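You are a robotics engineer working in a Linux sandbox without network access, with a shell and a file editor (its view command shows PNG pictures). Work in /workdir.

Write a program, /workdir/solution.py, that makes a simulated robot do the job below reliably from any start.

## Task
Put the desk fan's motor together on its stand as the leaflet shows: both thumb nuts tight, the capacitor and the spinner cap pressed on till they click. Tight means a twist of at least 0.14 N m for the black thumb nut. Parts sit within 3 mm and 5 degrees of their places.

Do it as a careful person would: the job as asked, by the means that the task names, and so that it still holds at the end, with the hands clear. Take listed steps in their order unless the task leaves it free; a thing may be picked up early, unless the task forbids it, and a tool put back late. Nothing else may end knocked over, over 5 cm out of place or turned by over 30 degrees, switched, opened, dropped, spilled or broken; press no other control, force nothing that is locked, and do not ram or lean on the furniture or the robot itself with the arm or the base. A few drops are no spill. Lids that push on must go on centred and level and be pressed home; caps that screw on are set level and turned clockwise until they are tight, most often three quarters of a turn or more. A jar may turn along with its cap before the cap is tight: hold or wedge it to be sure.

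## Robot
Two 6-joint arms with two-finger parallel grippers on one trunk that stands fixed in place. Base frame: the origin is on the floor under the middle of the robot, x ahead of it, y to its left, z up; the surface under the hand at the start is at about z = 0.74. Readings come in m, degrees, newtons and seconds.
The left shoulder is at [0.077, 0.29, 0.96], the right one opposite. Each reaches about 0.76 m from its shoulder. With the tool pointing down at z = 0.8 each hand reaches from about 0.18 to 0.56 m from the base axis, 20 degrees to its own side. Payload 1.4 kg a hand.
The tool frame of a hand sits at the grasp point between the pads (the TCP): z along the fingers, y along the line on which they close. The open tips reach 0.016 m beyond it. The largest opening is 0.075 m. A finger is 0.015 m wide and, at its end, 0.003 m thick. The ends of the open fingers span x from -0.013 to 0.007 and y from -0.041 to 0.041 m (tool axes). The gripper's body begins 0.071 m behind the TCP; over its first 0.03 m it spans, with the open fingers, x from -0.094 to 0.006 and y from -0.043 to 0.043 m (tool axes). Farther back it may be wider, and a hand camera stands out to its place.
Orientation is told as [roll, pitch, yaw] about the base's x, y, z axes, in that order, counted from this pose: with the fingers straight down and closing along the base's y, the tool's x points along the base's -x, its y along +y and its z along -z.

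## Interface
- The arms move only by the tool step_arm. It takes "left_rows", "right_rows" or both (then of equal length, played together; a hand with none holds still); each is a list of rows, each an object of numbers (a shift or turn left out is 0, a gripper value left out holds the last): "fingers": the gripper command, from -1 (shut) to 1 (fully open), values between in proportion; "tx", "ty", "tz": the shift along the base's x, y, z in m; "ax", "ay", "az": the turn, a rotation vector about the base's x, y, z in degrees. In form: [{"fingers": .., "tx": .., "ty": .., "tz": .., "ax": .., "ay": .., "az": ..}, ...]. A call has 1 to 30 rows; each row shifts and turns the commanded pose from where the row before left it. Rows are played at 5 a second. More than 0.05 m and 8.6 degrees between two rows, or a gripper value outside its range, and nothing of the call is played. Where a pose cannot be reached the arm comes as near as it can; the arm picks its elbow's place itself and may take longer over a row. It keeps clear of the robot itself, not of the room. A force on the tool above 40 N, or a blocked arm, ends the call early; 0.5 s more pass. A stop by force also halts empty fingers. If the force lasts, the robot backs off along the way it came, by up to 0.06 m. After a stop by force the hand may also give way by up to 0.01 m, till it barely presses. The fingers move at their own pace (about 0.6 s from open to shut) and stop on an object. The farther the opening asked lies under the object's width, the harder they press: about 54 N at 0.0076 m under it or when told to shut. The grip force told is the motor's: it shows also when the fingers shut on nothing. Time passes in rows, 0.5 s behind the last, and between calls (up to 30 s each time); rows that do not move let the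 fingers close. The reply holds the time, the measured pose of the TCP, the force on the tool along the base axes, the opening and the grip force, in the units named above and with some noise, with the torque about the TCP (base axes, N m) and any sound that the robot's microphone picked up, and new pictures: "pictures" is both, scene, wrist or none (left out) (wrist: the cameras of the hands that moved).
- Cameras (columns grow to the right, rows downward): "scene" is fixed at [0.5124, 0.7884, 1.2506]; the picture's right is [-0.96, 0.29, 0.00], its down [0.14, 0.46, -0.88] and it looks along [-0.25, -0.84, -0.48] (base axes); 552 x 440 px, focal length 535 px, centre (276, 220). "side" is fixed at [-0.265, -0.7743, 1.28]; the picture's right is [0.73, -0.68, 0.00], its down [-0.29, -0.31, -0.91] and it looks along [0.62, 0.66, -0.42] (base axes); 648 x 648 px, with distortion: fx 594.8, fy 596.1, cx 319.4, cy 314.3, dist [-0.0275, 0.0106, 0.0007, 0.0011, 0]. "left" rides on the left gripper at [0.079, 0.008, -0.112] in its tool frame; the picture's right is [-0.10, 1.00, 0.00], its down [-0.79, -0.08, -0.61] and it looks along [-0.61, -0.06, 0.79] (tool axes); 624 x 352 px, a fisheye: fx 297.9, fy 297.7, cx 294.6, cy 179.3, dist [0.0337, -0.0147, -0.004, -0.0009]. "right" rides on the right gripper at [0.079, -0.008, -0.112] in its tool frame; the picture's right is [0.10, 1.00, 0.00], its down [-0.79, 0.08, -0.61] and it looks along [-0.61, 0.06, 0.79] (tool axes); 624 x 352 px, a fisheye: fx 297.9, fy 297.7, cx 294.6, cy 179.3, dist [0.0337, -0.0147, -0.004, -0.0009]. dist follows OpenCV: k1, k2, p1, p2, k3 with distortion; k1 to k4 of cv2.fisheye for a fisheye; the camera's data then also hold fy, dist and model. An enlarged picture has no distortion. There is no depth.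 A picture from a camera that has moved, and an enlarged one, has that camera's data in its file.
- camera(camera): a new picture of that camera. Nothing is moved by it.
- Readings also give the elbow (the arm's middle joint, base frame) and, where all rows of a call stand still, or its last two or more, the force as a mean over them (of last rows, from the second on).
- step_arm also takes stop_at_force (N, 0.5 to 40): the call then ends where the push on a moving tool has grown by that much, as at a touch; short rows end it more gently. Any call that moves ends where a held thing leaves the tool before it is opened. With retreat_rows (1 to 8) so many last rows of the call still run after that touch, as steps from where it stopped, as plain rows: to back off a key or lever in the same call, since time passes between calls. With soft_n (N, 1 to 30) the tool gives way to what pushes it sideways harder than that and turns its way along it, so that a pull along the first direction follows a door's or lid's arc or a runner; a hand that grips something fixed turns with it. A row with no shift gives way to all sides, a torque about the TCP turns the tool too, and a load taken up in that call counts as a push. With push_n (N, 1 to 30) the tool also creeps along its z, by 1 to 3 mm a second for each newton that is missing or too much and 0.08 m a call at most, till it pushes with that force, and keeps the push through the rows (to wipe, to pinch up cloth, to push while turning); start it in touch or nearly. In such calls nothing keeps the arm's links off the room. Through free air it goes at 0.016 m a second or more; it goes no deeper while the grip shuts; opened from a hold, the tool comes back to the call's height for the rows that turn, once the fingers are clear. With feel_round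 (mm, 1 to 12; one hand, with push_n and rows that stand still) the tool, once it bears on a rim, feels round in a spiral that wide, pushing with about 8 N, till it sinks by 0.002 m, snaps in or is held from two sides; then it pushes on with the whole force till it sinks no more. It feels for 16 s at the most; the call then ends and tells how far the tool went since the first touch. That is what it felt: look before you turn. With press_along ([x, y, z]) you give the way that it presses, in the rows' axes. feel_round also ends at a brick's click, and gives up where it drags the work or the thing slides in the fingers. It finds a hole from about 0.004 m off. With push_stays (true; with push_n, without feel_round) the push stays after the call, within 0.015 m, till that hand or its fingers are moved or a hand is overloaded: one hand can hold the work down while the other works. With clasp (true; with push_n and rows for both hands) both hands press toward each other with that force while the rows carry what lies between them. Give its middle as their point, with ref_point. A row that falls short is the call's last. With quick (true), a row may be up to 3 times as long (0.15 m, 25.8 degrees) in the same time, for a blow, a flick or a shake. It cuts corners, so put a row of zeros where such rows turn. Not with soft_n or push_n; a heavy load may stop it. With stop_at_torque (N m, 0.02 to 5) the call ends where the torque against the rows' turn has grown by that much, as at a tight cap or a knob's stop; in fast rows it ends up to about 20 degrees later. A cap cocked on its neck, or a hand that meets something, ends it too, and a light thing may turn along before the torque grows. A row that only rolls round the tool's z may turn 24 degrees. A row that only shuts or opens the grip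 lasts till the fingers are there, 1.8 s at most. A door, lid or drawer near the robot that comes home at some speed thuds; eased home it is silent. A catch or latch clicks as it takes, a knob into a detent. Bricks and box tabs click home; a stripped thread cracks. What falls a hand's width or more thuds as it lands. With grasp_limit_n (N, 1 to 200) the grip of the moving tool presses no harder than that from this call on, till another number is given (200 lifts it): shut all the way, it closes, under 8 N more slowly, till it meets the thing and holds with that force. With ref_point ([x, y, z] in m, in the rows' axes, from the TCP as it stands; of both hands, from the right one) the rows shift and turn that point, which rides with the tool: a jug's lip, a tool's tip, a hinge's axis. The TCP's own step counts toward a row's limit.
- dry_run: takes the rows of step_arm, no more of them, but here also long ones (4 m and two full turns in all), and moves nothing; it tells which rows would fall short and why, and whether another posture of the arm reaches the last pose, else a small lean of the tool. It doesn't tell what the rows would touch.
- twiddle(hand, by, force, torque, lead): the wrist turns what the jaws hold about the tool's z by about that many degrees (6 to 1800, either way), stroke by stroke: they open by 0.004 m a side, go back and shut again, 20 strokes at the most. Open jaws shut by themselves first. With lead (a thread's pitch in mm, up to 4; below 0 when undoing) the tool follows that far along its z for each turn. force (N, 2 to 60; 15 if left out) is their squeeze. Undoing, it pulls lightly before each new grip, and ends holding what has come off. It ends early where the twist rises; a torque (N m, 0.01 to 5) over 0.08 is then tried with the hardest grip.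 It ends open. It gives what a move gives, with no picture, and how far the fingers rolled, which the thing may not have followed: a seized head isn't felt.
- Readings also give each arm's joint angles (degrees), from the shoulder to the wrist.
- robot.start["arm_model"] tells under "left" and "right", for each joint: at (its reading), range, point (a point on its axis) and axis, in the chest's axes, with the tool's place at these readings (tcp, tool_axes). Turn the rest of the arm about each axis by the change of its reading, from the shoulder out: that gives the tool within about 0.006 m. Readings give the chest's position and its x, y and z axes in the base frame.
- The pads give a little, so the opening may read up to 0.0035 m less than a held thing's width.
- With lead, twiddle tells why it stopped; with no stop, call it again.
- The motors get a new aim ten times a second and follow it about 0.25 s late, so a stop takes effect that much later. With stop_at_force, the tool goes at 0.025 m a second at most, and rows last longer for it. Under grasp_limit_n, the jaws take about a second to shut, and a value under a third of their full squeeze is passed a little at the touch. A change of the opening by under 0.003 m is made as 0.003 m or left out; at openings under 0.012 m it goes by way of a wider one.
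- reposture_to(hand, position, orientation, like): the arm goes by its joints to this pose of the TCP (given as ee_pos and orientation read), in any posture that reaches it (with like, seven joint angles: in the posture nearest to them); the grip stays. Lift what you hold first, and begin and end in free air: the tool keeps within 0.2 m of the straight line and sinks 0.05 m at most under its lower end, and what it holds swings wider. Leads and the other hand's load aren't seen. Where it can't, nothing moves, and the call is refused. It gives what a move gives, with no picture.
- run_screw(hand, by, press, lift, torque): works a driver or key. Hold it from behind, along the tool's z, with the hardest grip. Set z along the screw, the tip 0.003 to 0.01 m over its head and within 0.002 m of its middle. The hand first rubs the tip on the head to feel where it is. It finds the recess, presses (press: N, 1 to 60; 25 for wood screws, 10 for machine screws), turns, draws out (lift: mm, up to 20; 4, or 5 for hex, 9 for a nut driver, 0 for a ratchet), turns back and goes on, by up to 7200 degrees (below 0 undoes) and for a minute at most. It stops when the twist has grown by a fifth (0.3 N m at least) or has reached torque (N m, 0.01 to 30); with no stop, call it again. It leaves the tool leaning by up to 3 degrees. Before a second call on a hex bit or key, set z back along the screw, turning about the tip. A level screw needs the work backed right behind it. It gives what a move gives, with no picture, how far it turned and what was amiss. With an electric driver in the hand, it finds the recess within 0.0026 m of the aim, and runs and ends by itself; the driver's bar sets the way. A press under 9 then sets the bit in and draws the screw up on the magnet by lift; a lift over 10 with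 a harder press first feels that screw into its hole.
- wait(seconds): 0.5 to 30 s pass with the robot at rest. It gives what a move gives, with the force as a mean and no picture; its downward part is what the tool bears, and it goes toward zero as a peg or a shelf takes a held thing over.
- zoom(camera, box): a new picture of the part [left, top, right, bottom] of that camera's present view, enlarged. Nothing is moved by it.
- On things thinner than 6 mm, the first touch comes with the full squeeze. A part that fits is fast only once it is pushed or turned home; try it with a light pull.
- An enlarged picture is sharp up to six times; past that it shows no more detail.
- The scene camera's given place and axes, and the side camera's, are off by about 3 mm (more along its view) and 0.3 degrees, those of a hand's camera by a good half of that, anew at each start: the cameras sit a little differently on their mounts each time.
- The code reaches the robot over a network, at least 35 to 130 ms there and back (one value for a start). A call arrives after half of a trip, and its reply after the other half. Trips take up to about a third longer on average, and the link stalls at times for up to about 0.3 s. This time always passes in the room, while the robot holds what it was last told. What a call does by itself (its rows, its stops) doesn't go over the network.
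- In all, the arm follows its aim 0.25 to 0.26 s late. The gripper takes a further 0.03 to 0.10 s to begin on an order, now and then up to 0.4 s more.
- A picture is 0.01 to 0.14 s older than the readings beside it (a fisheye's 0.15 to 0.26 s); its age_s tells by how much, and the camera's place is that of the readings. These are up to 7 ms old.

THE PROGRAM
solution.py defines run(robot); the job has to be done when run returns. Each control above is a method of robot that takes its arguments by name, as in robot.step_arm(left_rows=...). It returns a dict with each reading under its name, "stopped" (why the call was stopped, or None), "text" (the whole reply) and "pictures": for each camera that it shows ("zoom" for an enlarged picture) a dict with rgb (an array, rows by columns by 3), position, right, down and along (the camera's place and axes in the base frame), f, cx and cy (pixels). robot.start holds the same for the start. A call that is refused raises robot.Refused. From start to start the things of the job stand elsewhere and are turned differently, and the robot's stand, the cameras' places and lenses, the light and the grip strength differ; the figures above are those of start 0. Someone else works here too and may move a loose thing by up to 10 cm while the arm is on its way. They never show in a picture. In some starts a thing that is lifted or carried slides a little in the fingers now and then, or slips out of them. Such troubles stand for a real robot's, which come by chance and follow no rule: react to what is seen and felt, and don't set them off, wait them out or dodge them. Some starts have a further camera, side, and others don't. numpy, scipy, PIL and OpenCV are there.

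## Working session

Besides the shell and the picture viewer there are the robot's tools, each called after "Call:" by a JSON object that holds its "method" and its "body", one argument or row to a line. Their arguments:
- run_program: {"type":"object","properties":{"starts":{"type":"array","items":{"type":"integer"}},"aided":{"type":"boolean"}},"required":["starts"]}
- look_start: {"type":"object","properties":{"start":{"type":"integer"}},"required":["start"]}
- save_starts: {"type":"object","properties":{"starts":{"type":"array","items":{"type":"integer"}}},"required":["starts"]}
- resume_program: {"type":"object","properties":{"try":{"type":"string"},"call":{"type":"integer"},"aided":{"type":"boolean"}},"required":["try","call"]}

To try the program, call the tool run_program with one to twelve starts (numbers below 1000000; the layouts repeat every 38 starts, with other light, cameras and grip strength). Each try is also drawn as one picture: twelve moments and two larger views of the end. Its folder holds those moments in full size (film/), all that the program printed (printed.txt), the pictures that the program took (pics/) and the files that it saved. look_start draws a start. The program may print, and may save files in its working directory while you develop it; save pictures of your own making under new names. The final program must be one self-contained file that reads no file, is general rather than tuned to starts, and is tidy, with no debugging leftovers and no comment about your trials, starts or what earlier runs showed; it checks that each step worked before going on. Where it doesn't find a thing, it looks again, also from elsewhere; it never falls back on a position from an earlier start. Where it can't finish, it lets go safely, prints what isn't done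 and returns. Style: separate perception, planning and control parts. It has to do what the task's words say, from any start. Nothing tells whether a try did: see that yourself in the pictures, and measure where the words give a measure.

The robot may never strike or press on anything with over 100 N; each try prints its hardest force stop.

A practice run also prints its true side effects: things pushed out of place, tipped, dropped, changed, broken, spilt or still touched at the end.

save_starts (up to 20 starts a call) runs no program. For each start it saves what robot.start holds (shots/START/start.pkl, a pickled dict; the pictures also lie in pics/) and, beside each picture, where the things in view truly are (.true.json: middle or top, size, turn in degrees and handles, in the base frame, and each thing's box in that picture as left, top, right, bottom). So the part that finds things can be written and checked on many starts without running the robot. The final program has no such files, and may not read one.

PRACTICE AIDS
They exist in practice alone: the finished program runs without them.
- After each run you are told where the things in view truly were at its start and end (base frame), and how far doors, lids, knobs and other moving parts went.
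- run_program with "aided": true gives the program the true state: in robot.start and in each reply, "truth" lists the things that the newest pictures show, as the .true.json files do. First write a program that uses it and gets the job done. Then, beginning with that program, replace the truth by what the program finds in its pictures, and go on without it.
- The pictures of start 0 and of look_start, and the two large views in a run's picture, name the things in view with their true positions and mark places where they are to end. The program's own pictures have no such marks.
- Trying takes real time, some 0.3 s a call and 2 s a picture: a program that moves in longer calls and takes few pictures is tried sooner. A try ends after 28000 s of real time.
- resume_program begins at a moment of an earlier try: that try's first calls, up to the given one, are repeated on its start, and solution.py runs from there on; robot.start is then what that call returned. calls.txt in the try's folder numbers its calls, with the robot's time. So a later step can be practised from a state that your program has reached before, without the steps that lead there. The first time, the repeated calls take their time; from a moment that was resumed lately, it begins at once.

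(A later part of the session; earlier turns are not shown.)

```bash
cd /workdir && cp -r src old/src_e && wc -l src/*.py && cat mk.sh && cat src/00_head.py src/10_solid.py src/15_things.py
```

```text
   147 src/00_head.py
   156 src/10_solid.py
   145 src/15_things.py
   218 src/20_fit.py
   103 src/25_find.py
   150 src/30_kin.py
   186 src/35_world.py
   257 src/40_eyes.py
   417 src/50_plan.py
   203 src/60_arm.py
   205 src/65_seat.py
   306 src/70_job.py
  2493 total
#!/bin/bash
cd /workdir; rm -f solution.py
for f in src/*.py; do cat $f >> solution.py; printf '\n\n' >> solution.py; done
if [ -n "$1" ]; then cat dev/harness.py dev/$1.py >> solution.py; else truncate -s -2 solution.py; fi
python3 -m py_compile solution.py && rm -rf __pycache__ && wc -l solution.py
"""Puts the desk fan's motor together on its stand, in the order of the leaflet.

The parts of the program, from top to bottom:
  geometry    rotations and rigid poses (4 x 4 matrices, metres)
  shapes      the stand, the parts and the hand as convex solids with round holes
  perception  finds the parts by colour and fits their shapes to the edges in the pictures
  arm model   kinematics, and the error of the readings as learnt from the pictures
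  planning    chooses views, grasps and paths that are in reach and clear
  control     moves the arms and takes the pictures
  the job     the steps of the leaflet, each checked before the next
"""
import functools
import itertools

import cv2
import numpy as np
from scipy.spatial import ConvexHull
from scipy.spatial.transform import Rotation

MM = 0.001
UP = np.array([0.0, 0.0, 1.0])
TABLE = 0.74
BOARD_TOP = TABLE + 8 * MM


# ======================================================================================
# Geometry
# ======================================================================================

def unit(v):
    v = np.asarray(v, float)
    return v / np.maximum(np.linalg.norm(v, axis=-1, keepdims=True), 1e-12)


def turn(vector):
    """Rotation matrix of a rotation vector in radians."""
    return cv2.Rodrigues(np.asarray(vector, float).reshape(3, 1))[0]


def turns(axis, radians):
    """Rotation matrices about one unit axis, for an array of angles."""
    cross = np.cross(np.eye(3), axis)
    radians = np.asarray(radians, float)[..., None, None]
    return np.eye(3) + np.sin(radians) * cross + (1 - np.cos(radians)) * (cross @ cross)


def turn_vector(rotation):
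    return Rotation.from_matrix(rotation).as_rotvec()


def about(axis, degrees):
    return turn(unit(axis) * np.radians(degrees))


def yawed(degrees):
    return about(UP, degrees)


def swing(a, b):
    """The smallest rotation that takes direction a to direction b."""
    a, b = unit(a), unit(b)
    axis = np.cross(a, b)
    if np.linalg.norm(axis) < 1e-9:
        axis = np.cross(a, np.eye(3)[np.argmin(np.abs(a))])
    return about(axis, angle_between(a, b))


def angle_between(a, b):
    return float(np.degrees(np.arccos(np.clip(unit(a) @ unit(b), -1, 1))))


def heading(v):
    return float(np.degrees(np.arctan2(v[1], v[0])))


def wrap(degrees, period=360.0):
    return (degrees + period / 2) % period - period / 2


def distance_to_line(points, a, b):
    """Of points from the stretch between a and b."""
    share = np.clip(np.sum((points - a) * (b - a), -1) / np.sum((b - a) ** 2, -1), 0, 1)
    return np.linalg.norm(points - a - share[..., None] * (b - a), axis=-1)


def pose(position=(0, 0, 0), rotation=None):
    """One pose, or a stack of them."""
    position, rotation = np.asarray(position, float), np.eye(3) if rotation is None else np.asarray(rotation)
    out = np.zeros(np.broadcast_shapes(position.shape[:-1], rotation.shape[:-2]) + (4, 4))
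    out[..., :3, :3], out[..., :3, 3], out[..., 3, 3] = rotation, position, 1
    return out


def inverse(T):
    back = np.swapaxes(T[..., :3, :3], -1, -2)
    return pose(-np.einsum("...ij,...j->...i", back, T[..., :3, 3]), back)


def carry(T, points):
    """Points (or one point) moved by a pose, or by each pose of a stack."""
    points = np.asarray(points, float)
    origin = T[..., None, :3, 3] if points.ndim > 1 else T[..., :3, 3]
    return points @ np.swapaxes(T[..., :3, :3], -1, -2) + origin


def shifted(T, shift):
    return pose(T[..., :3, 3] + shift, T[..., :3, :3])


def raised(T, heights):
    return shifted(T, np.multiply.outer(heights, UP))


def turned_about(T, point, rotation):
    return pose(point, rotation) @ pose(-np.asarray(point)) @ T


def nudged(T, twist):
    """T shifted by twist[:3] and turned about its own origin by twist[3:]."""
    return pose(T[:3, 3] + twist[:3], turn(twist[3:]) @ T[:3, :3])


def twist_between(A, B):
    """The twist with nudged(A, twist) == B."""
    return np.r_[B[:3, 3] - A[:3, 3], turn_vector(B[:3, :3] @ A[:3, :3].T)]


def lever(offset):
    """Turns a twist into that of a point at this offset."""
    return np.block([[np.eye(3), np.cross(offset, np.eye(3))], [np.zeros((3, 3)), np.eye(3)]])


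def both(rotation):
    """Rotates both halves of a twist."""
    return np.kron(np.eye(2), rotation)


def doubt_of(shift, tilt, spin=None, frame=np.eye(3)):
    """Covariance of a twist that is known to within shift (m), tilt and spin (degrees)."""
    angles = np.broadcast_to(tilt, 2).tolist() + [tilt if spin is None else spin]
    return both(frame) @ np.diag(np.r_[np.broadcast_to(shift, 3), np.radians(angles)] ** 2) @ both(frame).T


def tilt_of(T):
    return angle_between(T[:3, 2], UP)


# ======================================================================================
# Shapes
# ======================================================================================

class Solid:
    """A convex body, given by points in mm, with round holes (x, y, radius) along z.

    It keeps points on its edges with the normals of the two faces that meet there. An edge
    shows in a picture where it is sharp or where it lies on the outline. A solid of weight 0
    only hides what is behind it. A sheet has no edges but the line through its points.
    """

    def __init__(self, points, holes=(), weight=1.0, spacing=1.5, sheet=False):
        points = np.asarray(points, float) * MM
        hull = ConvexHull(points)
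        self.corners = points[hull.vertices]
        self.planes = hull.equations[np.unique(hull.equations.round(6) + 0.0, axis=0, return_index=True)[1]]
        self.holes = np.array(holes, float).reshape(-1, 3) * MM
        self.centre = (points.min(0) + points.max(0)) / 2
        self.half = points.max(0) - self.centre
        self.radius = np.linalg.norm(points - self.centre, axis=1).max()
        normals = hull.equations[:, :3]
        lines = []
        for face, (triangle, neighbours) in enumerate(zip(hull.simplices, hull.neighbors)):
            for k, other in enumerate(neighbours):
                if other > face and normals[face] @ normals[other] < 1 - 1e-8:
                    lines.append((points[triangle[k - 1]], points[triangle[k - 2]], normals[face], normals[other]))
        if sheet:
            lines = [(a, b, UP, -UP) for a, b in zip(points, points[1:])]
        for x, y, r in self.holes:
            count = int(np.clip(r / MM * 6, 20, 60))
            for side, z in ((1, points[:, 2].max()), (-1, points[:, 2].min())):
                rim = ring(r * (1 + 3.3 / count ** 2), z, x, y, count)
                for a, b in zip(rim, np.roll(rim, 1, axis=0)):
                    lines.append((a, b, side * UP, unit([x, y, z] - (a + b) / 2)))
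        rows = []
        for a, b, first, second in lines:
            length = np.linalg.norm(b - a)
            count = int(np.ceil(length / (spacing * MM)))
            rows += [np.r_[a + (b - a) * (k + 0.5) / count, (b - a) / length, first, second, weight * length / count]
                     for k in range(count)]
        self.edges = np.array(rows).reshape(-1, 13)

    def blocks(self, points, eye):
        """Whether the body stands between each point and the eye."""
        rays = eye - points
        lengths = np.linalg.norm(rays, axis=1)
        rays = rays / lengths[:, None]
        result = np.zeros(len(points), bool)
        near = np.flatnonzero(np.linalg.norm(np.cross(self.centre - points, rays), axis=1) < self.radius)
        if len(near) == 0:
            return result
        start, rays = points[near], rays[near]
        slope = rays @ self.planes[:, :3].T
        height = start @ self.planes[:, :3].T + self.planes[:, 3] + 0.08 * MM
        reach = -height / np.where(np.abs(slope) < 1e-9, 1e-9, slope)
        enter = np.maximum(np.where(slope < -1e-9, reach, -np.inf).max(1), 0.0)
        leave = np.minimum(np.where(slope >= -1e-9, reach, np.inf).min(1), lengths[near])
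        hit = leave > enter
        leave = np.where(hit, leave, enter)
        for x, y, r in self.holes:
            ends = [np.linalg.norm((start + rays * t[:, None])[:, :2] - (x, y), axis=1) for t in (enter, leave)]
            hit &= np.maximum(*ends) > r + 0.08 * MM
        result[near] = hit
        return result

    def distance(self, points):
        """A lower bound of each point's distance from the body; negative inside."""
        result = (points @ self.planes[:, :3].T + self.planes[:, 3]).max(1)
        for x, y, r in self.holes[self.holes[:, 2] > 10 * MM]:
            result = np.maximum(result, r - np.hypot(points[:, 0] - x, points[:, 1] - y))
        return result


class Shape:
    """A rigid thing made of solids. Its probes are the points that stand for it in tests of clearance."""

    def __init__(self, solids, probe_spacing=3 * MM):
        self.solids = list(solids)
        self.corners = np.vstack([s.corners for s in self.solids])
        self.centre = (self.corners.min(0) + self.corners.max(0)) / 2
        self.radius = np.linalg.norm(self.corners - self.centre, axis=1).max()
        self.hull = self.corners[ConvexHull(self.corners).vertices]
        edges = np.vstack([s.edges for s in self.solids])
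        self.probes = edges[np.unique(np.round(edges[:, :3] / probe_spacing), axis=0, return_index=True)[1], :3]
        edges = edges[edges[:, 12] > 0]
        self.points, self.tangents = edges[:, 0:3], edges[:, 3:6]
        self.first, self.second, self.lengths = edges[:, 6:9], edges[:, 9:12], edges[:, 12]
        self.sharp = np.einsum("ij,ij->i", self.first, self.second) < 0.75

    def blocks(self, points, eye):
        hidden = np.zeros(len(points), bool)
        for solid in self.solids:
            free = np.flatnonzero(~hidden)
            hidden[free] = solid.blocks(points[free], eye)
        return hidden

    def distance(self, points, most):
        """Each point's distance from the shape, as far as it is less than most."""
        result = np.full(len(points), most)
        near = np.flatnonzero(np.linalg.norm(points - self.centre, axis=1) < self.radius + most)
        for solid in self.solids if len(near) else []:
            index = near[np.all(np.abs(points[near] - solid.centre) < solid.half + most, axis=1)]
            result[index] = np.minimum(result[index], solid.distance(points[index]))
        return result

    def edges_seen_from(self, eye):
        """Indices of the edge points that show from the eye (given in the shape's own frame)."""
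        rays = eye - self.points
        first = np.einsum("ij,ij->i", rays, self.first) > 0
        second = np.einsum("ij,ij->i", rays, self.second) > 0
        index = np.flatnonzero((first != second) | (self.sharp & first))
        return index[~self.blocks(self.points[index], eye)]


def lowest(shape, poses):
    return carry(poses, shape.hull)[..., 2].min(-1)


def ring(radius, z, x=0.0, y=0.0, count=36):
    angles = (np.arange(count) + 0.5) * 2 * np.pi / count
    return np.c_[x + radius * np.cos(angles), y + radius * np.sin(angles), np.full(count, z)]


def lathe(profile, x=0.0, y=0.0, bore=0.0, count=36, **options):
    """A round solid from (radius, z) pairs."""
    points = np.vstack([ring(r * (1 + 3.3 / count ** 2), z, x, y, count) for r, z in profile])
    return Solid(points, [(x, y, bore)] if bore else (), **options)


def cylinder(radius, bottom, top, x=0.0, y=0.0, **options):
    return lathe([(radius, bottom), (radius, top)], x, y, **options)


def box(xs, ys, zs, **options):
    return Solid(list(itertools.product(xs, ys, zs)), **options)


def ramp(section, low, high):
    """A solid that only stands in the way, from its (x, z) section and its ends in y."""
    return Solid([(x, y, z) for x, z in section for y in (low, high)], weight=0, spacing=50)


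def slab(half, corner, bottom, top, **options):
    """A square plate with rounded corners."""
    spots = itertools.product((corner - half, half - corner), repeat=2)
    return Solid(np.vstack([ring(corner * 1.008, z, x, y, 24) for x, y in spots for z in (bottom, top)]), **options)


def rounded_box(xs, ys, zs, radius, **options):
    ball = np.vstack([ring(np.cos(a), np.sin(a), count=12) for a in np.radians(np.arange(-75, 76, 30))])
    ball = radius * ball / np.abs(ball).max(0)
    spots = itertools.product(*[(low + radius, high - radius) for low, high in (xs, ys, zs)])
    return Solid(np.vstack([ball + spot for spot in spots]), **options)




def corner_spots(half=25.5):
    return list(itertools.product((half, -half), repeat=2))


def stand_shape():
    """The stand, seen from the motor's axis on the table; x points to the capacitor's clip."""
    solids = [rounded_box((-60, 85), (-55, 55), (2, 14), 2.7), slab(31.05, 4.7, 14, 17.45),
              cylinder(12, 17.45, 24.9, bore=7.9, count=48)]
    solids += [cylinder(5.15, 17.45, 37, x, y) for x, y in corner_spots()]
    tip = [(2.4 * np.cos(a), 84.2 + 2.4 * np.sin(a)) for a in np.radians([0, 20, 40, 60, 80])]
    for s in (1, -1):
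        solids += [lathe([(2.4, 37)] + tip, 25.5 * s, 25.5 * s, count=24),
                   box((29.4 * s, 31.1 * s), (-21, 21), (17.45, 23.5)),
                   box((-21, 21), (29.4 * s, 31.1 * s), (17.45, 23.5)),
                   box((49.4, 71), (19 * s, 21.85 * s), (14, 20.7)),
                   box((49.4, 52.3), (9.1 * s, 19 * s), (14, 20.7)),
                   box((68.1, 71), (9.1 * s, 19 * s), (14, 20.7))]
    return Shape(solids)


def stator_shape():
    holes = [(x, y, 3.1) for x, y in corner_spots()] + [(0, 0, 18.25)]
    return Shape([slab(31, 5.2, 0, 18, holes=holes), cylinder(27, 18, 26, bore=19, weight=0),
                  cylinder(27, -8, 0, bore=19, weight=0)])


def rotor_shape():
    return Shape([lathe([(3, 0), (3.95, 1), (3.95, 16.2)], weight=0.3),
                  lathe([(15.95, 16.2), (17.15, 17.4), (17.15, 33), (15.95, 34.2)], count=48),
                  lathe([(3.98, 34.2), (3.98, 68), (2.97, 69)]), lathe([(2.97, 69), (2.97, 104), (2, 105)])])


def cap_shape():
    dome = [(12.08 * np.cos(a), 12.1 + 10.05 * np.sin(a)) for a in np.radians([0, 8, 20, 32, 45, 58, 72, 86])]
    return Shape([cylinder(12.1, 0, 12.1, bore=3.3), lathe(dome)])


def shell_shape():
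    vents = [(19 * np.cos(a), 19 * np.sin(a), 3.87) for a in np.radians(np.arange(22.5, 360, 45))]
    solids = [slab(31, 5, 13, 16, holes=[(x, y, 3.1) for x, y in corner_spots()] + vents + [(0, 0, 4.3)]),
              cylinder(9, 16, 21, bore=4.3)]
    solids += [cylinder(5.4, 0, 13, x, y, bore=3.1, weight=0.5) for x, y in corner_spots()]
    for s in (1, -1):
        solids += [box((29.2 * s, 31 * s), (-21, 21), (4, 13), weight=0.5),
                   box((-21, 21), (29.2 * s, 31 * s), (4, 13), weight=0.5)]
    return Shape(solids)


def blade_shape():
    rim = np.array([(16.3, 7.4, 14.9), (32, 18.3, 14.9), (42.4, 29.3, 15.1), (49.3, 34.2, 15.2), (57.8, 36.2, 15.4),
                    (69.5, 33.1, 15.3), (86.3, 11.7, 10.8), (84, -19.3, 6.1), (65, -41.1, 2.8), (51.6, -45.4, 2.8),
                    (40.4, -44, 2.6), (32.7, -39.2, 2.5), (25.9, -31.8, 2.5), (13.9, -11.6, 2.6)])
    return Shape([cylinder(18.05, 0, 25.9, bore=3.25, count=48)]
                 + [Solid(rim @ yawed(a).T, weight=0.15, sheet=True) for a in (0, 120, 240)])


def finger_solids(side, gap):
    """A finger in the tool's frame: its tip, its shank, and its foot with the heel."""
    def section(z, back, inner, front_outer, back_outer):
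        corners = [(6.7, inner), (6.7, front_outer), (back, inner), (back, back_outer)]
        return [(x, side * (gap / MM / 2 + y), z) for x, y in corners]

    end = [(x, side * (gap / MM / 2 + y), 16) for x in (-3.3, 5.5) for y in (0.7, 2.0)]
    knee, root = section(-13.2, -31, 0.8, 7.6, 4.1), section(-56, -68, 3, 25.7, 8)
    heel = [(x, side * (gap / MM / 2 + y), z) for x, z in ((-52, -33), (-97, -51)) for y in (3, 12)]
    solids = [Solid(end + section(15, -4.3, 0.5, 2.6, 1.5) + knee, spacing=1.0), Solid(knee + root, spacing=3),
              Solid(root + heel + section(-71, -97, 3, 25.7, 14), weight=0, spacing=6)]
    for solid in solids[:2]:
        solid.edges[np.min(np.abs(solid.edges[:, 2:3] / MM - (-13.2, -56)), axis=1) < 0.01, 12] = 0
    return solids


@functools.lru_cache(maxsize=None)
def hand_of_gap(millimetres):
    body = [box((-97, 9), (-48, 48), (-105, -69), weight=0, spacing=10),
            cylinder(33, -143, -105, -44, weight=0, spacing=12, count=12),
            cylinder(92, -275, -143, -44, weight=0, spacing=20, count=12)]
    fingers = finger_solids(1, millimetres * MM) + finger_solids(-1, millimetres * MM)
    shape = Shape(fingers + body)
    shape.sharp[:] = False
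    return shape


def hand_shape(gap):
    """The hand in the tool's frame, without its camera."""
    return hand_of_gap(round(gap / MM * 2) / 2)


PAD = np.array([1, 0, 10]) * MM
CAMERA_BODY = Shape([lathe([(12, -146), (22, -132), (22, -116), (12, -102)], 88, 0, count=8, weight=0, spacing=8),
                     box((-15, 80), (-14, 14), (-135, -112), weight=0, spacing=10)])
ROBOT_SHELF = Shape([box((-100, 150), (-420, 420), (835, 890), weight=0, spacing=10)])

UNKNOWN_TABLE = Shape([ramp([(150, 740), (150, 865), (900, 865), (900, 740)], -700, 500),
                       ramp([(520, 865), (580, 1020), (900, 1020), (900, 865)], -700, 500)], 50 * MM)
LEAFLET = Shape([ramp([(0, 740), (100, 1015), (300, 1015), (300, 740)], -590, -90)], 50 * MM)
CLOTH = Shape([ramp([(170, 740), (178, 775), (265, 860), (450, 860), (450, 740)], -90, 250)], 50 * MM)
SOCKET = Shape([cylinder(12, 0, 17, weight=0, count=12)])


class Kind:
    """A kind of thing. Lengths come in mm.

    fold: how many turns about its z look alike (0: it is round). two_way: it is the same upside down.
    seats: where it belongs on the stand. mouth: how far over a seat it begins to engage.
    widths: across x, y and, if it may be taken by its ends, z. holds: the heights at which the pads may take it.
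    """

    def __init__(self, name, colours, shape, fold, two_way=False, seats=(), mouth=0, widths=(), holds=(), weight=0.1):
        self.name, self.colours, self.shape = name, colours, shape
        self.fold, self.two_way, self.weight = fold, two_way, weight
        self.seats = [pose(np.array(seat) * MM) for seat in seats]
        self.mouth, self.widths, self.holds = mouth * MM, np.array(widths) * MM, np.array(holds) * MM
        self.middle = shape.centre if fold == 1 else shape.centre * UP
        self.flip = pose(2 * self.middle * UP, about((0, 1, 0), 180))
        self.alike = pose(rotation=turns(UP, np.linspace(0, 2 * np.pi, fold or 36, endpoint=False)))
        if two_way:
            self.alike = np.concatenate([self.alike, self.alike @ self.flip])
        self.tumbles = len(widths) == 3
        self.sides = [about((0, 1, 0), 90)] * (self.tumbles or not fold) + [about((1, 0, 0), 90)] * bool(self.tumbles and fold)


STAND = Kind("stand", ["blue"], stand_shape(), 1, widths=(62, 62), holds=(21,), weight=0)
BUSH = Kind("bush", ["bronze"], Shape([cylinder(7.15, 0, 16.2, bore=4.3, count=48)]), 0, True,
            seats=[(0, 0, 18)], mouth=7, widths=(14, 14, 16), holds=(13, 11, 8))
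STATOR = Kind("stator", ["bronze", "black", "grey"], stator_shape(), 4, True,
              seats=[(0, 0, 37)], mouth=49.5, widths=(62, 62), holds=(8, 11), weight=2.3)
ROTOR = Kind("rotor", ["grey", "white"], rotor_shape(), 0,
             seats=[(0, 0, 22)], mouth=25, widths=(8, 8), holds=(56, 62), weight=1.5)
COLLAR = Kind("collar", ["red"], Shape([cylinder(7.06, 0, 11.1, bore=4.35, count=48)]), 0, True,
              seats=[(0, 0, 56.2)], mouth=71, widths=(14, 14, 11), holds=(5.5, 7.5))
SHELL = Kind("shell", ["white", "grey"], shell_shape(), 4,
             seats=[(0, 0, 55)], mouth=59, widths=(62, 62), holds=(8, 11), weight=0.4)
NUT = Kind("thumb nut", ["black"], Shape([cylinder(9.9, 3, 13.1, bore=2.9, count=48), cylinder(6, 0, 3, bore=2.9)]), 0,
           seats=[(25.5, 25.5, 71), (-25.5, -25.5, 71)], mouth=15.5, widths=(20, 20, 13), holds=(8, 10))
CAPACITOR = Kind("capacitor", ["yellow"], Shape([rounded_box((-7, 7), (-18, 18), (0, 25), 1.6)]), 2,
                 seats=[(60.2, 0, 14)], mouth=7, widths=(14, 36, 25), holds=(16, 12.5))
BLADE = Kind("fan blade", ["teal"], blade_shape(), 3,
             seats=[(0, 0, 90.5)], mouth=36.5, widths=(36, 36), holds=(20.5, 22), weight=0.3)
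CAP = Kind("spinner cap", ["white"], cap_shape(), 0, seats=[(0, 0, 117)], mouth=10, widths=(24, 24, 21), holds=(7, 9))
STAND_TOP = Shape(STAND.shape.solids[1:])
SMALL_BOARD = Kind("small board", ["pale blue"], Shape([box((-135, 135), (-70, 70), (0, 8), spacing=3)], 8 * MM), 2)
LARGE_BOARD = Kind("large board", ["dark wood"], Shape([box((-145, 145), (-100, 100), (0, 8), spacing=3)], 8 * MM), 2)
```

```bash
cd /workdir && cat src/50_plan.py
```

```text
# ======================================================================================
# Planning
# ======================================================================================

PAD_SPOTS = ((1, 10, 0.0), (1, 7, 0.1), (1, 12.5, 0.4), (3.7, 13, 1.2), (-2.5, 13, 1.2))
WIDEST = 0.075
HIGHEST = 0.985  # of the tool: higher up, the wrist may meet a shelf over the bench
APPROACH = 30 * MM
TRAVEL_MARGIN = 20 * MM
LEANS = {"seat": 33, "seat at a slant": 47}


def gaps(poses, bodies, obstacles, most, floor=TABLE):
    """For each tool pose: how far, up to most, the bodies on the tool are from the floor and the obstacles."""
    least = np.full(len(poses), most)
    for shape, local in bodies:
        T = poses @ local
        corners = carry(T, shape.hull)
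        low, high = corners.min(1), corners.max(1)
        least = np.minimum(least, low[:, 2] - floor)
        for other, U, other_low, other_high in obstacles:
            near = np.flatnonzero(np.all((low < other_high + most) & (high > other_low - most), axis=1))
            relative = inverse(U) @ T[near]
            for solid, probes, X in ((other, shape.probes, relative), (shape, other.probes, inverse(relative))):
                if len(near):
                    distances = solid.distance(carry(X, probes).reshape(-1, 3), most)
                    least[near] = np.minimum(least[near], distances.reshape(len(near), -1).min(1))
    return least


def boxed(bodies):
    """Obstacles, each with the box around it."""
    return [(shape, T, carry(T, shape.hull).min(0), carry(T, shape.hull).max(0)) for shape, T in bodies]


def bare_hand(gap):
    return [(hand_shape(gap), np.eye(4)), (CAMERA_BODY, np.eye(4))]


def loaded_hand(hand, gap):
    return bare_hand(gap) + ([(hand.load.shape, hand.load.local)] if hand.load else [])


def covers(body, point):
    """Whether the point lies within the box round a body, or just over it."""
    corners = carry(body[1], body[0].hull)
    return np.all(np.abs(point - np.clip(point, corners.min(0), corners.max(0))) < 3 * MM)


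def drawn_out(T, distance):
    """The tool raised in such a way that the open fingers slide off what is between them."""
    across = T[:3, 1]
    return shifted(T, np.multiply.outer(distance, unit(UP - across * across[2])))


def steepness(T):
    """Degrees between the fingers and straight down."""
    return np.degrees(np.arccos(np.clip(-T[..., 2, 2], -1, 1)))


def footprint(kind):
    """The radius that a thing takes up on the table."""
    return np.linalg.norm((kind.shape.hull - kind.middle)[:, :3 if kind.sides else 2], axis=1).max()


class Holds:
    """Ways to grip a thing: the tool's poses in its frame, by direction (rows) and by the place of the pads."""

    def __init__(self, poses, widths, costs):
        self.poses, self.widths, self.costs = np.array(poses), np.array(widths), np.array(costs)

    @staticmethod
    @functools.lru_cache(maxsize=None)
    def of(kind):
        """All holds on a kind, but for those that its symmetry gives."""
        leans = np.arange(-180, 180, 5)
        yaws = np.arange(0, 360 // kind.fold, 15 if kind.fold == 3 else 90) if kind.fold else [0]
        ways = [(way, kind.widths[int(yaw % 180 == 0)], kind.holds, 0.0) for yaw in yaws for way in tool_rotation(yaw, leans)]
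        if kind.tumbles:
            ways += [(about((1, 0, 0), side) @ way, kind.widths[2], np.full_like(kind.holds, kind.middle[2]), 2.0)
                     for side in (90, -90) for way in tool_rotation(0, leans if kind.fold else [0])]
        spots = list(itertools.product(range(len(kind.holds)), PAD_SPOTS))
        return Holds([[pose(heights[rank] * UP - way @ (x, 0, z) * MM, way) for rank, (x, z, _) in spots]
                      for way, _, heights, _ in ways], [width for _, width, _, _ in ways],
                     [[way[3] + 0.3 * rank + spot[2] for rank, spot in spots] for way in ways])


class Options:
    """The costs of the tool's poses for each hold (rows) at each place of a thing (columns).

    The room round a pose is slow to work out, so only the poses that promise most are probed.
    """

    def __init__(self, planner, hand, thing, holds, goal, rows=True):
        self.planner, self.holds, self.goal = planner, holds, goal
        poses = goal.places[None] @ holds.poses[:, :1]
        steep, askew = steepness(poses), np.abs(poses[..., 2, 1])
        usable = (steep < goal.steepest) & (askew < 0.45) & np.reshape(rows, (-1, 1))
        costs = np.full(usable.shape, np.inf)
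        costs[usable] = (steep[usable] / 25) ** 2 + (askew[usable] / 0.2) ** 2 + np.maximum(
            planner.strain(hand, poses[usable]), 0.7 * planner.strain(hand, raised(poses[usable], goal.rise)))
        for T in thing.tried if goal.taking else []:
            costs += 6 * np.exp(-np.sum((poses - T)[..., :3, :3] ** 2, (-1, -2)) / 0.2)
        way, place = np.nonzero(np.isfinite(costs + goal.costs))
        ends = np.array([(5.5, 0, 16), (-3.3, 0, 16), (-97, 0, -51), (88, 0, -105)]) * MM
        heights = np.einsum("nj,nvkj->nvk", goal.places[place, 2, :3], carry(holds.poses, ends)[way]).min(2)
        heights += goal.drop + (goal.places[:, 2, 3] - lowest(thing.shape, goal.places))[place, None]
        heights -= (askew[way, place] * (holds.widths[way] / 2 + 6 * MM))[:, None]
        low = np.where(heights > 1.2 * MM, 2 * np.maximum(1 - heights / (3.5 * MM), 0) ** 2, np.inf)
        self.costs = np.full((*holds.costs.shape, len(goal.places)), np.inf, np.float32)
        self.costs[way, :, place] = (costs + goal.costs)[way, place][:, None] + low
        self.costs = self.costs.reshape(-1, len(goal.places))
        self.openings = np.zeros(self.costs.shape, np.float32)
        self.boards = boxed([(board.shape, board.pose) for board in planner.world.boards])
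        self.obstacles = planner.obstacles(*planner.world.boards, *([] if goal.taking else [thing]))

    def hoped(self):
        return self.costs.min(1)

    def known(self):
        return np.where(self.openings > 0, self.costs, np.inf)

    def probe(self, other_costs, scatter):
        """Works out the room at the poses that are cheapest together with the other costs of their holds."""
        totals = np.where(self.openings > 0, np.inf, self.costs + other_costs[:, None]).ravel()
        chosen = np.flatnonzero(np.isfinite(totals))
        chosen = chosen[np.argsort(totals[chosen] + scatter * self.planner.random.normal(size=len(chosen)))[:60]]
        rows, columns = np.unravel_index(chosen, self.costs.shape)
        widths = self.holds.widths[rows // self.holds.costs.shape[1]]
        for width in np.unique(widths):
            at = rows[widths == width], columns[widths == width]
            poses = self.goal.places[at[1]] @ self.holds.poses.reshape(-1, 4, 4)[at[0]]
            clear = gaps(poses, bare_hand(width)[:1], self.boards, 2 * MM) > MM
            best = np.full(len(poses), np.inf)
            self.openings[at] = width
            for extra in (12 * MM, 7 * MM) if self.goal.taking else (6 * MM,):
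                opening, open_to = min(width + extra, WIDEST), np.flatnonzero(clear & (best > 1))
                room = gaps(poses[open_to], bare_hand(opening), self.obstacles, 6 * MM, 0.0)
                room[gaps(poses[open_to], bare_hand(opening)[:1], self.boards, 2 * MM) < MM] = 0
                cost = np.where(room > 1.3 * MM, 4 * (1 - room / (6 * MM)) ** 2 + (extra == 7 * MM) / 2, np.inf)
                better = open_to[cost < best[open_to]]
                self.openings[at[0][better], at[1][better]] = opening
                best[open_to] = np.minimum(best[open_to], cost)
            self.costs[at] += best

    def best(self, row):
        column = self.known()[row].argmin()
        return Reach(self.goal.places[column], self.holds.poses.reshape(-1, 4, 4)[row],
                     self.holds.widths[row // self.holds.costs.shape[1]], float(self.openings[row, column]))


class Goal:
    """Places for a thing, each with a cost. The tool comes down on them from rise above, no steeper than steepest.

    Let go there, the thing will sink by drop."""

    def __init__(self, places, costs=0.0, steepest=56, rise=APPROACH, taking=False, drop=0.0):
        self.places, self.costs = np.array(places).reshape(-1, 4, 4), costs
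        self.steepest, self.rise, self.taking, self.drop = steepest, rise, taking, drop


class Reach:
    """A thing's place, the tool's pose in its frame, the width there and the opening of the fingers round it."""

    def __init__(self, place, hold, width, opening):
        self.place, self.hold, self.width, self.opening = place, hold, width, opening
        self.pose = place @ hold


class Planner:
    def __init__(self, world):
        self.world = world
        self.random = np.random.default_rng(0)

    def obstacles(self, *left_out):
        held = [hand.load for hand in self.world.hands]
        return boxed(self.world.bodies(*left_out, *held) + self.world.fixtures + self.world.keep_out)

    def hands_for(self, point):
        """The hands: empty ones first, and of those the nearer."""
        return sorted(self.world.hands, key=lambda hand: (hand.load is not None, np.linalg.norm(hand.base - point)))

    def strain(self, hand, poses):
        """The cost of tool poses for the arm: infinite out of reach."""
        q = hand.model.solve(poses)
        slack = hand.chain.slack(q)
        with np.errstate(invalid="ignore"):
            cost = (np.maximum(12 - slack, 0) / 5) ** 2 + (q[..., 5] / 2.5) ** 2
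        return np.where(slack > 2.5, cost, np.inf)

    # ---- paths

    def _lifted(self, hand, q, height):
        """A posture with the tool turned as at q but at this height, as little nearer to the base as need be."""
        T = hand.model.forward(q)
        inward = unit((hand.base - T[:3, 3]) * (1, 1, 0))
        options = hand.model.solve(shifted(T, max(height - T[2, 3], 0) * UP + np.outer(np.arange(0, 0.2, 0.01), inward)))
        options = options[hand.chain.slack(options) > 3]
        return options[0] if len(options) else q

    def _detours(self, hand, start, goal):
        yield []
        for height in (0.83, 0.87, 0.91, 0.95):
            first, last = self._lifted(hand, start, height), self._lifted(hand, goal, height)
            yield [first, last]
            yield [first, np.r_[last[:5], first[5]], last]
            yield [first, np.r_[first[:5], last[5]], last]
        for _ in range(40):
            height = self.random.uniform(0.85, 0.97)
            first, last = self._lifted(hand, start, height), self._lifted(hand, goal, height)
            between = (first + last) / 2 + self.random.normal(size=6) * np.radians([10, 15, 15, 20, 10, 40])
            if hand.chain.slack(between) > 3:
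                yield [first, between, last]

    def route(self, hand, goal, gap):
        """Postures that lead clear of everything to the goal, and the room at each; None if there are none."""
        bodies = loaded_hand(hand, gap)
        obstacles = self.obstacles() + boxed([b for other in self.world.hands if other is not hand for b in other.bodies()])
        best, best_spare = None, -0.4 * TRAVEL_MARGIN
        for vias in self._detours(hand, hand.q, goal):
            stops = [hand.q] + vias + [goal]
            legs = [np.linspace(a, b, 2 + int(np.abs(b - a).max() / np.radians(2.5)))[1:] for a, b in zip(stops, stops[1:])]
            path = np.vstack([hand.q] + legs)
            slack = hand.chain.slack(path)
            if slack.min() < min(slack[0], slack[-1], 2) - 0.5:
                continue
            poses = hand.model.forward(path)
            if poses[:, 2, 3].max() > max(HIGHEST, poses[0, 2, 3]) + 0.02:
                continue
            room = gaps(poses, bodies, obstacles, 1.5 * TRAVEL_MARGIN)
            tips = carry(poses, [(0, 0, 0), (0.05, 0, 0)])
            way = np.r_[0, np.cumsum(np.linalg.norm(np.diff(tips, axis=0), axis=2).max(1))]
            ends = np.minimum(room[[0, -1]], 0.6 * room[[0, -1]])
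            needed = np.minimum(np.minimum(ends[0] + 0.15 * way, ends[1] + 0.15 * (way[-1] - way)), TRAVEL_MARGIN)
            spare = (room - needed).min()
            if spare >= -1e-6:
                return path, room
            if spare > best_spare and np.all(room > 0.5 * needed):
                best, best_spare = (path, room), spare
        return best

    def above(self, hand, least):
        """The lowest pose of the tool, at least so far over the present one, that is clear; else the highest in reach."""
        distances = np.arange(0, 0.14, 5 * MM)
        poses = (raised if hand.load else drawn_out)(hand.pose, distances)
        within = np.logical_and.accumulate((hand.chain.slack(hand.model.solve(poses)) > 1) & (poses[:, 2, 3] < HIGHEST))
        clear = gaps(poses, loaded_hand(hand, hand.gap), self.obstacles(), 8 * MM) > 7 * MM
        good = np.flatnonzero(within & clear & (distances >= least))
        return poses[good[0] if len(good) else max(within.sum() - 1, 0)]

    # ---- views

    def view(self, hand, point, distance, shunned=(), facing=None):
        """A pose of the tool whose camera sees the point past the fingers, from about this distance, not along
        the shunned directions and, if facing is given, from that side or its opposite. None if there is none."""
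        grid = np.meshgrid(np.arange(0, 360, 15), np.arange(-20, 41, 10), distance * np.array([0.85, 1, 1.2, 1.45, 1.75]))
        yaws, leans, distances = (values.ravel() for values in grid)
        rotations = tool_rotation(yaws, leans)
        sights = rotations @ hand.mount[:3, :3] @ unit((0, -0.3, 1))
        eyes = point - sights * distances[:, None]
        poses = pose(eyes - rotations @ hand.mount[:3, 3], rotations)
        costs = self.strain(hand, poses) + 6 * (1 + sights[:, 2]) + (4 * np.log(distances / distance)) ** 2
        costs += np.nan_to_num(np.abs(hand.model.solve(poses) - hand.q).max(1)) / 3
        costs += 0.1 * self.random.normal(size=len(costs))
        for sight in shunned:
            costs += 8 * np.exp((sights @ sight - 1) / 0.06)
        if facing is not None:
            costs += 25 * np.maximum(0.55 - np.abs(sights @ facing), 0)
        costs[poses[:, 2, 3] > HIGHEST] = np.inf
        obstacles, others = self.obstacles(), [body for body in self.world.bodies() if not covers(body, point)]
        for some in np.array_split(np.argsort(costs)[:np.isfinite(costs).sum()], 16):
            for k in some[gaps(poses[some], loaded_hand(hand, hand.gap), obstacles, 0.02) > 0.015]:
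                if not any(shape.blocks(carry(inverse(T), [point]), carry(inverse(T), eyes[k]))[0] for shape, T in others):
                    return poses[k]
        return None

    # ---- grasps

    def _cheapest(self, holds, tables):
        """The hold that is cheapest over all these options, as its cost and a reach for each; None if none is clear."""
        own = holds.costs.ravel()
        for trial in range(40):
            for k, table in enumerate(tables):
                costs = [other.known().min(1) for other in tables[:k]] + [other.hoped() for other in tables[k + 1:]]
                table.probe(own + sum(costs), 0.2 + 0.12 * trial)
            totals = own + sum(table.known().min(1) for table in tables)
            if totals.min() <= (own + sum(table.hoped() for table in tables)).min() + 0.3 + 0.25 * trial:
                break
        row = totals.argmin()
        return (totals[row], *[table.best(row) for table in tables]) if np.isfinite(totals[row]) else None

    def transfer(self, hand, thing, goal, skews=(0,)):
        """The cost of the best way for a hand to take a thing to the goal, the grasp and the release; or None.

        The fingers may be turned from where they would lie flat on it by one of the skews (degrees)."""
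        holds, alike = Holds.of(thing.kind), thing.kind.alike
        places = [turned_about(thing.pose, thing.centre, yawed(skew)) @ alike for skew in skews]
        take = Options(self, hand, thing, holds, Goal(places, np.repeat(np.abs(skews) / 10, len(alike)), taking=True))
        rows = np.isfinite(take.hoped()).reshape(holds.costs.shape).any(1)
        return self._cheapest(holds, [take, Options(self, hand, thing, holds, goal, rows)]) if rows.any() else None

    def release(self, hand, width, goal):
        """The best way to bring what the hand holds to the goal, or None."""
        holds = Holds([[inverse(hand.load.local)]], [width], [[0.0]])
        found = self._cheapest(holds, [Options(self, hand, hand.load, holds, goal)])
        return found and found[1]

    def next_move(self, thing, seat, short, purposes):
        """The hand and the grasp with which a part gets on, and the first of the purposes that can be served."""
        for purpose, hand in itertools.product(purposes, self.hands_for(thing.centre)):
            if purpose in LEANS:
                goal = self.seat(thing, seat, LEANS[purpose], short)
            else:
                goal = self.set_down(hand, thing, purpose)
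            found = goal and self.transfer(hand, thing, goal, (0, 12, -12, 24, -24) if purpose == "as it is" else (0,))
            if found:
                return hand, found[1], purpose
        return None

    # ---- goals

    def seat(self, thing, seat, steepest, short):
        """The thing on its seat, or short of it, any way round that will do."""
        kind = thing.kind
        ways = pose(rotation=turns(UP, np.radians(np.arange(0, 360, 10)))) if kind is BLADE else kind.alike
        return Goal(raised(self.world.stand.pose @ seat @ ways, short), 0.0, steepest, kind.mouth + 14 * MM - short)

    def spots(self, hand, thing, count=4):
        """Free points on the boards or between them at a good distance from the hand's base, with their costs."""
        world, radius = self.world, footprint(thing.kind)
        small, large = (board.centre for board in world.boards)
        points = np.array([(x, y, TABLE) for x in small[0] + np.arange(-0.13, 0.11, 0.012)
                           for y in np.arange(large[1] - 0.07, small[1] + 0.045, 0.012)])
        costs = ((np.linalg.norm((points - hand.base)[:, :2], axis=1) - 0.36) / 0.04) ** 2
        for board in world.boards:
            outside = (np.abs(carry(inverse(board.pose), points)) - board.shape.hull.max(0))[:, :2].max(1)
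            costs[np.abs(outside) < min(radius, 0.03) + 10 * MM] = np.inf
            points[outside < 0, 2] = BOARD_TOP
        for other in [world.stand] + world.loose_parts(thing):
            room = np.linalg.norm((points - other.centre)[:, :2], axis=1) - radius - footprint(other.kind)
            costs += np.where(room > 15 * MM, (8 if other.kind.mouth < 20 * MM else 12) * np.maximum(1 - room / 0.07, 0) ** 2, np.inf)
        found = []
        while len(found) < count and np.isfinite(costs.min()):
            found.append((points[costs.argmin()], costs.min()))
            costs[np.linalg.norm(points - found[-1][0], axis=1) < 0.05] = np.inf
        return found

    def set_down(self, hand, thing, how, drop=0.0):
        """A part on a free spot: on its foot, or so near to it that it drops on it; on its side; or as it is."""
        kind = thing.kind
        if how == "as it is":
            ways = [(thing.pose[:3, :3], 0.0)]
        elif how == "on its side":
            ways = [(about((0, 1, 0), side * degrees), cost) for side in (1, -1) for degrees, cost in ((90, 0), (103, 3))
                    if kind.sides]
        elif kind.tumbles:
            axes = [(0, 1, 0), (1, 0, 0)][:1 + bool(kind.fold)]
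            ways = [(about(axis, degrees), (degrees / 9) ** 2) for axis in axes for degrees in (0, 8, -8, 16, -16)]
        else:
            ways = [(np.eye(3), 0.0)] * (kind is not ROTOR)
        places, costs = [], []
        for (point, spot_cost), (way, way_cost), yaw in itertools.product(self.spots(hand, thing), ways, range(0, 360, 20)):
            T = pose(point - yawed(yaw) @ way @ kind.middle, yawed(yaw) @ way)
            places.append(raised(T, point[2] + drop - lowest(kind.shape, T)))
            away = T[:3, 2] @ unit((point - hand.base) * (1, 1, 0))
            costs.append(spot_cost + way_cost + (3 * abs(away) + 5 * max(away, 0)) * (how == "on its side"))
        return Goal(places, np.array(costs), drop=drop) if places else None

    def site_cost(self, T):
        """How awkward it is to work on the stand at these poses."""
        left, right = self.world.hands

        def beyond(hand, seat):
            span = np.linalg.norm((carry(T, seat[:3, 3]) - hand.base)[..., :2], axis=-1)
            return (np.maximum(span - 0.42, 0) / 0.035) ** 2 + (np.maximum(0.28 - span, 0) / 0.03) ** 2

        costs = 1.5 * beyond(left, CAP.seats[0]) + beyond(right, SHELL.seats[0]) + 0.5 * beyond(left, CAPACITOR.seats[0])
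        for seat in NUT.seats:
            costs += 0.2 * beyond(left, seat) + 0.5 * np.minimum(beyond(left, seat), beyond(right, seat))
        for part in self.world.loose_parts():
            room = np.linalg.norm((carry(T, STAND.middle) - part.centre)[..., :2], axis=-1) - footprint(part.kind)
            costs += 4 * np.maximum(1 - (room - 0.07) / 0.06, 0) ** 2
        return costs

    def sites(self):
        """The stand at the better places to which it can be slid; None if it stands well enough."""
        world, here = self.world, self.world.stand.pose
        yaw, near = heading(here[:3, 0]), world.workplace[0, 0] + 0.035
        places = np.array([pose((x, y, TABLE), yawed(yaw + by)) for x in near + np.arange(0.055, 0.24, 0.015)
                           for y in np.arange(-0.09, 0.1, 0.015) for by in range(-75, 76, 15)])
        places = places[carry(places, STAND.shape.hull)[..., 0].min(1) > near]
        twists = np.array([twist_between(here, T) for T in places])
        costs = self.site_cost(places) + 1.0 + np.linalg.norm(twists[:, :3], axis=1) / 0.15 + (twists[:, 5] / 1.0) ** 2
        obstacles, plate, found = self.obstacles(world.stand), [(STAND.shape, np.eye(4))], []
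        needed = np.minimum(gaps(here[None], plate, obstacles, 0.02, 0.0) + np.linspace(-MM, 0.02, 7), 15 * MM)
        for k in np.argsort(costs)[:min(np.sum(costs < self.site_cost(here)), 200)]:
            way = np.array([nudged(here, share * twists[k]) for share in np.linspace(0, 1, 7)])
            if len(found) < 25 and np.all(gaps(way, plate, obstacles, 0.02, 0.0) >= needed):
                found.append(k)
        return Goal(places[found], 3 * costs[found], 40) if found else None

    def stroke(self, hand, nut, seat, opening):
        """The best clockwise turn round a nut, long, clear and in easy reach: its cost, the tool's pose on the
        stand at its beginning, and its degrees."""
        stand, arcs = self.world.stand.pose, [(np.inf, None, 0)]
        obstacles = self.obstacles(nut, *self.world.of_kind(SHELL))
        for lean in (0, 12, 24):
            rotations = tool_rotation(np.arange(360, -360, -7.5), lean)
            poses = pose(carry(stand @ seat, 8.5 * MM * UP) - rotations @ PAD, rotations)
            room = np.tile(gaps(poses[:48], bare_hand(opening), obstacles, 6 * MM), 2)
            strain = np.maximum(self.strain(hand, poses), self.strain(hand, raised(poses, APPROACH + 5 * MM)))
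            costs = np.where(room > 2.5 * MM, strain + 3 * (1 - room / (6 * MM)) ** 2 + (lean / 15) ** 2, np.inf)
            with np.errstate(invalid="ignore"):
                smooth = np.abs(np.diff(hand.model.solve(poses), axis=0)).max(1) < 0.4
            arcs += [(costs[k:k + count].max() + 100 / count, inverse(stand) @ poses[k], 7.5 * (count - 1))
                     for k in range(48) for count in range(5, 21) if smooth[k:k + count - 1].all()]
        return min(arcs, key=lambda arc: arc[0])
```

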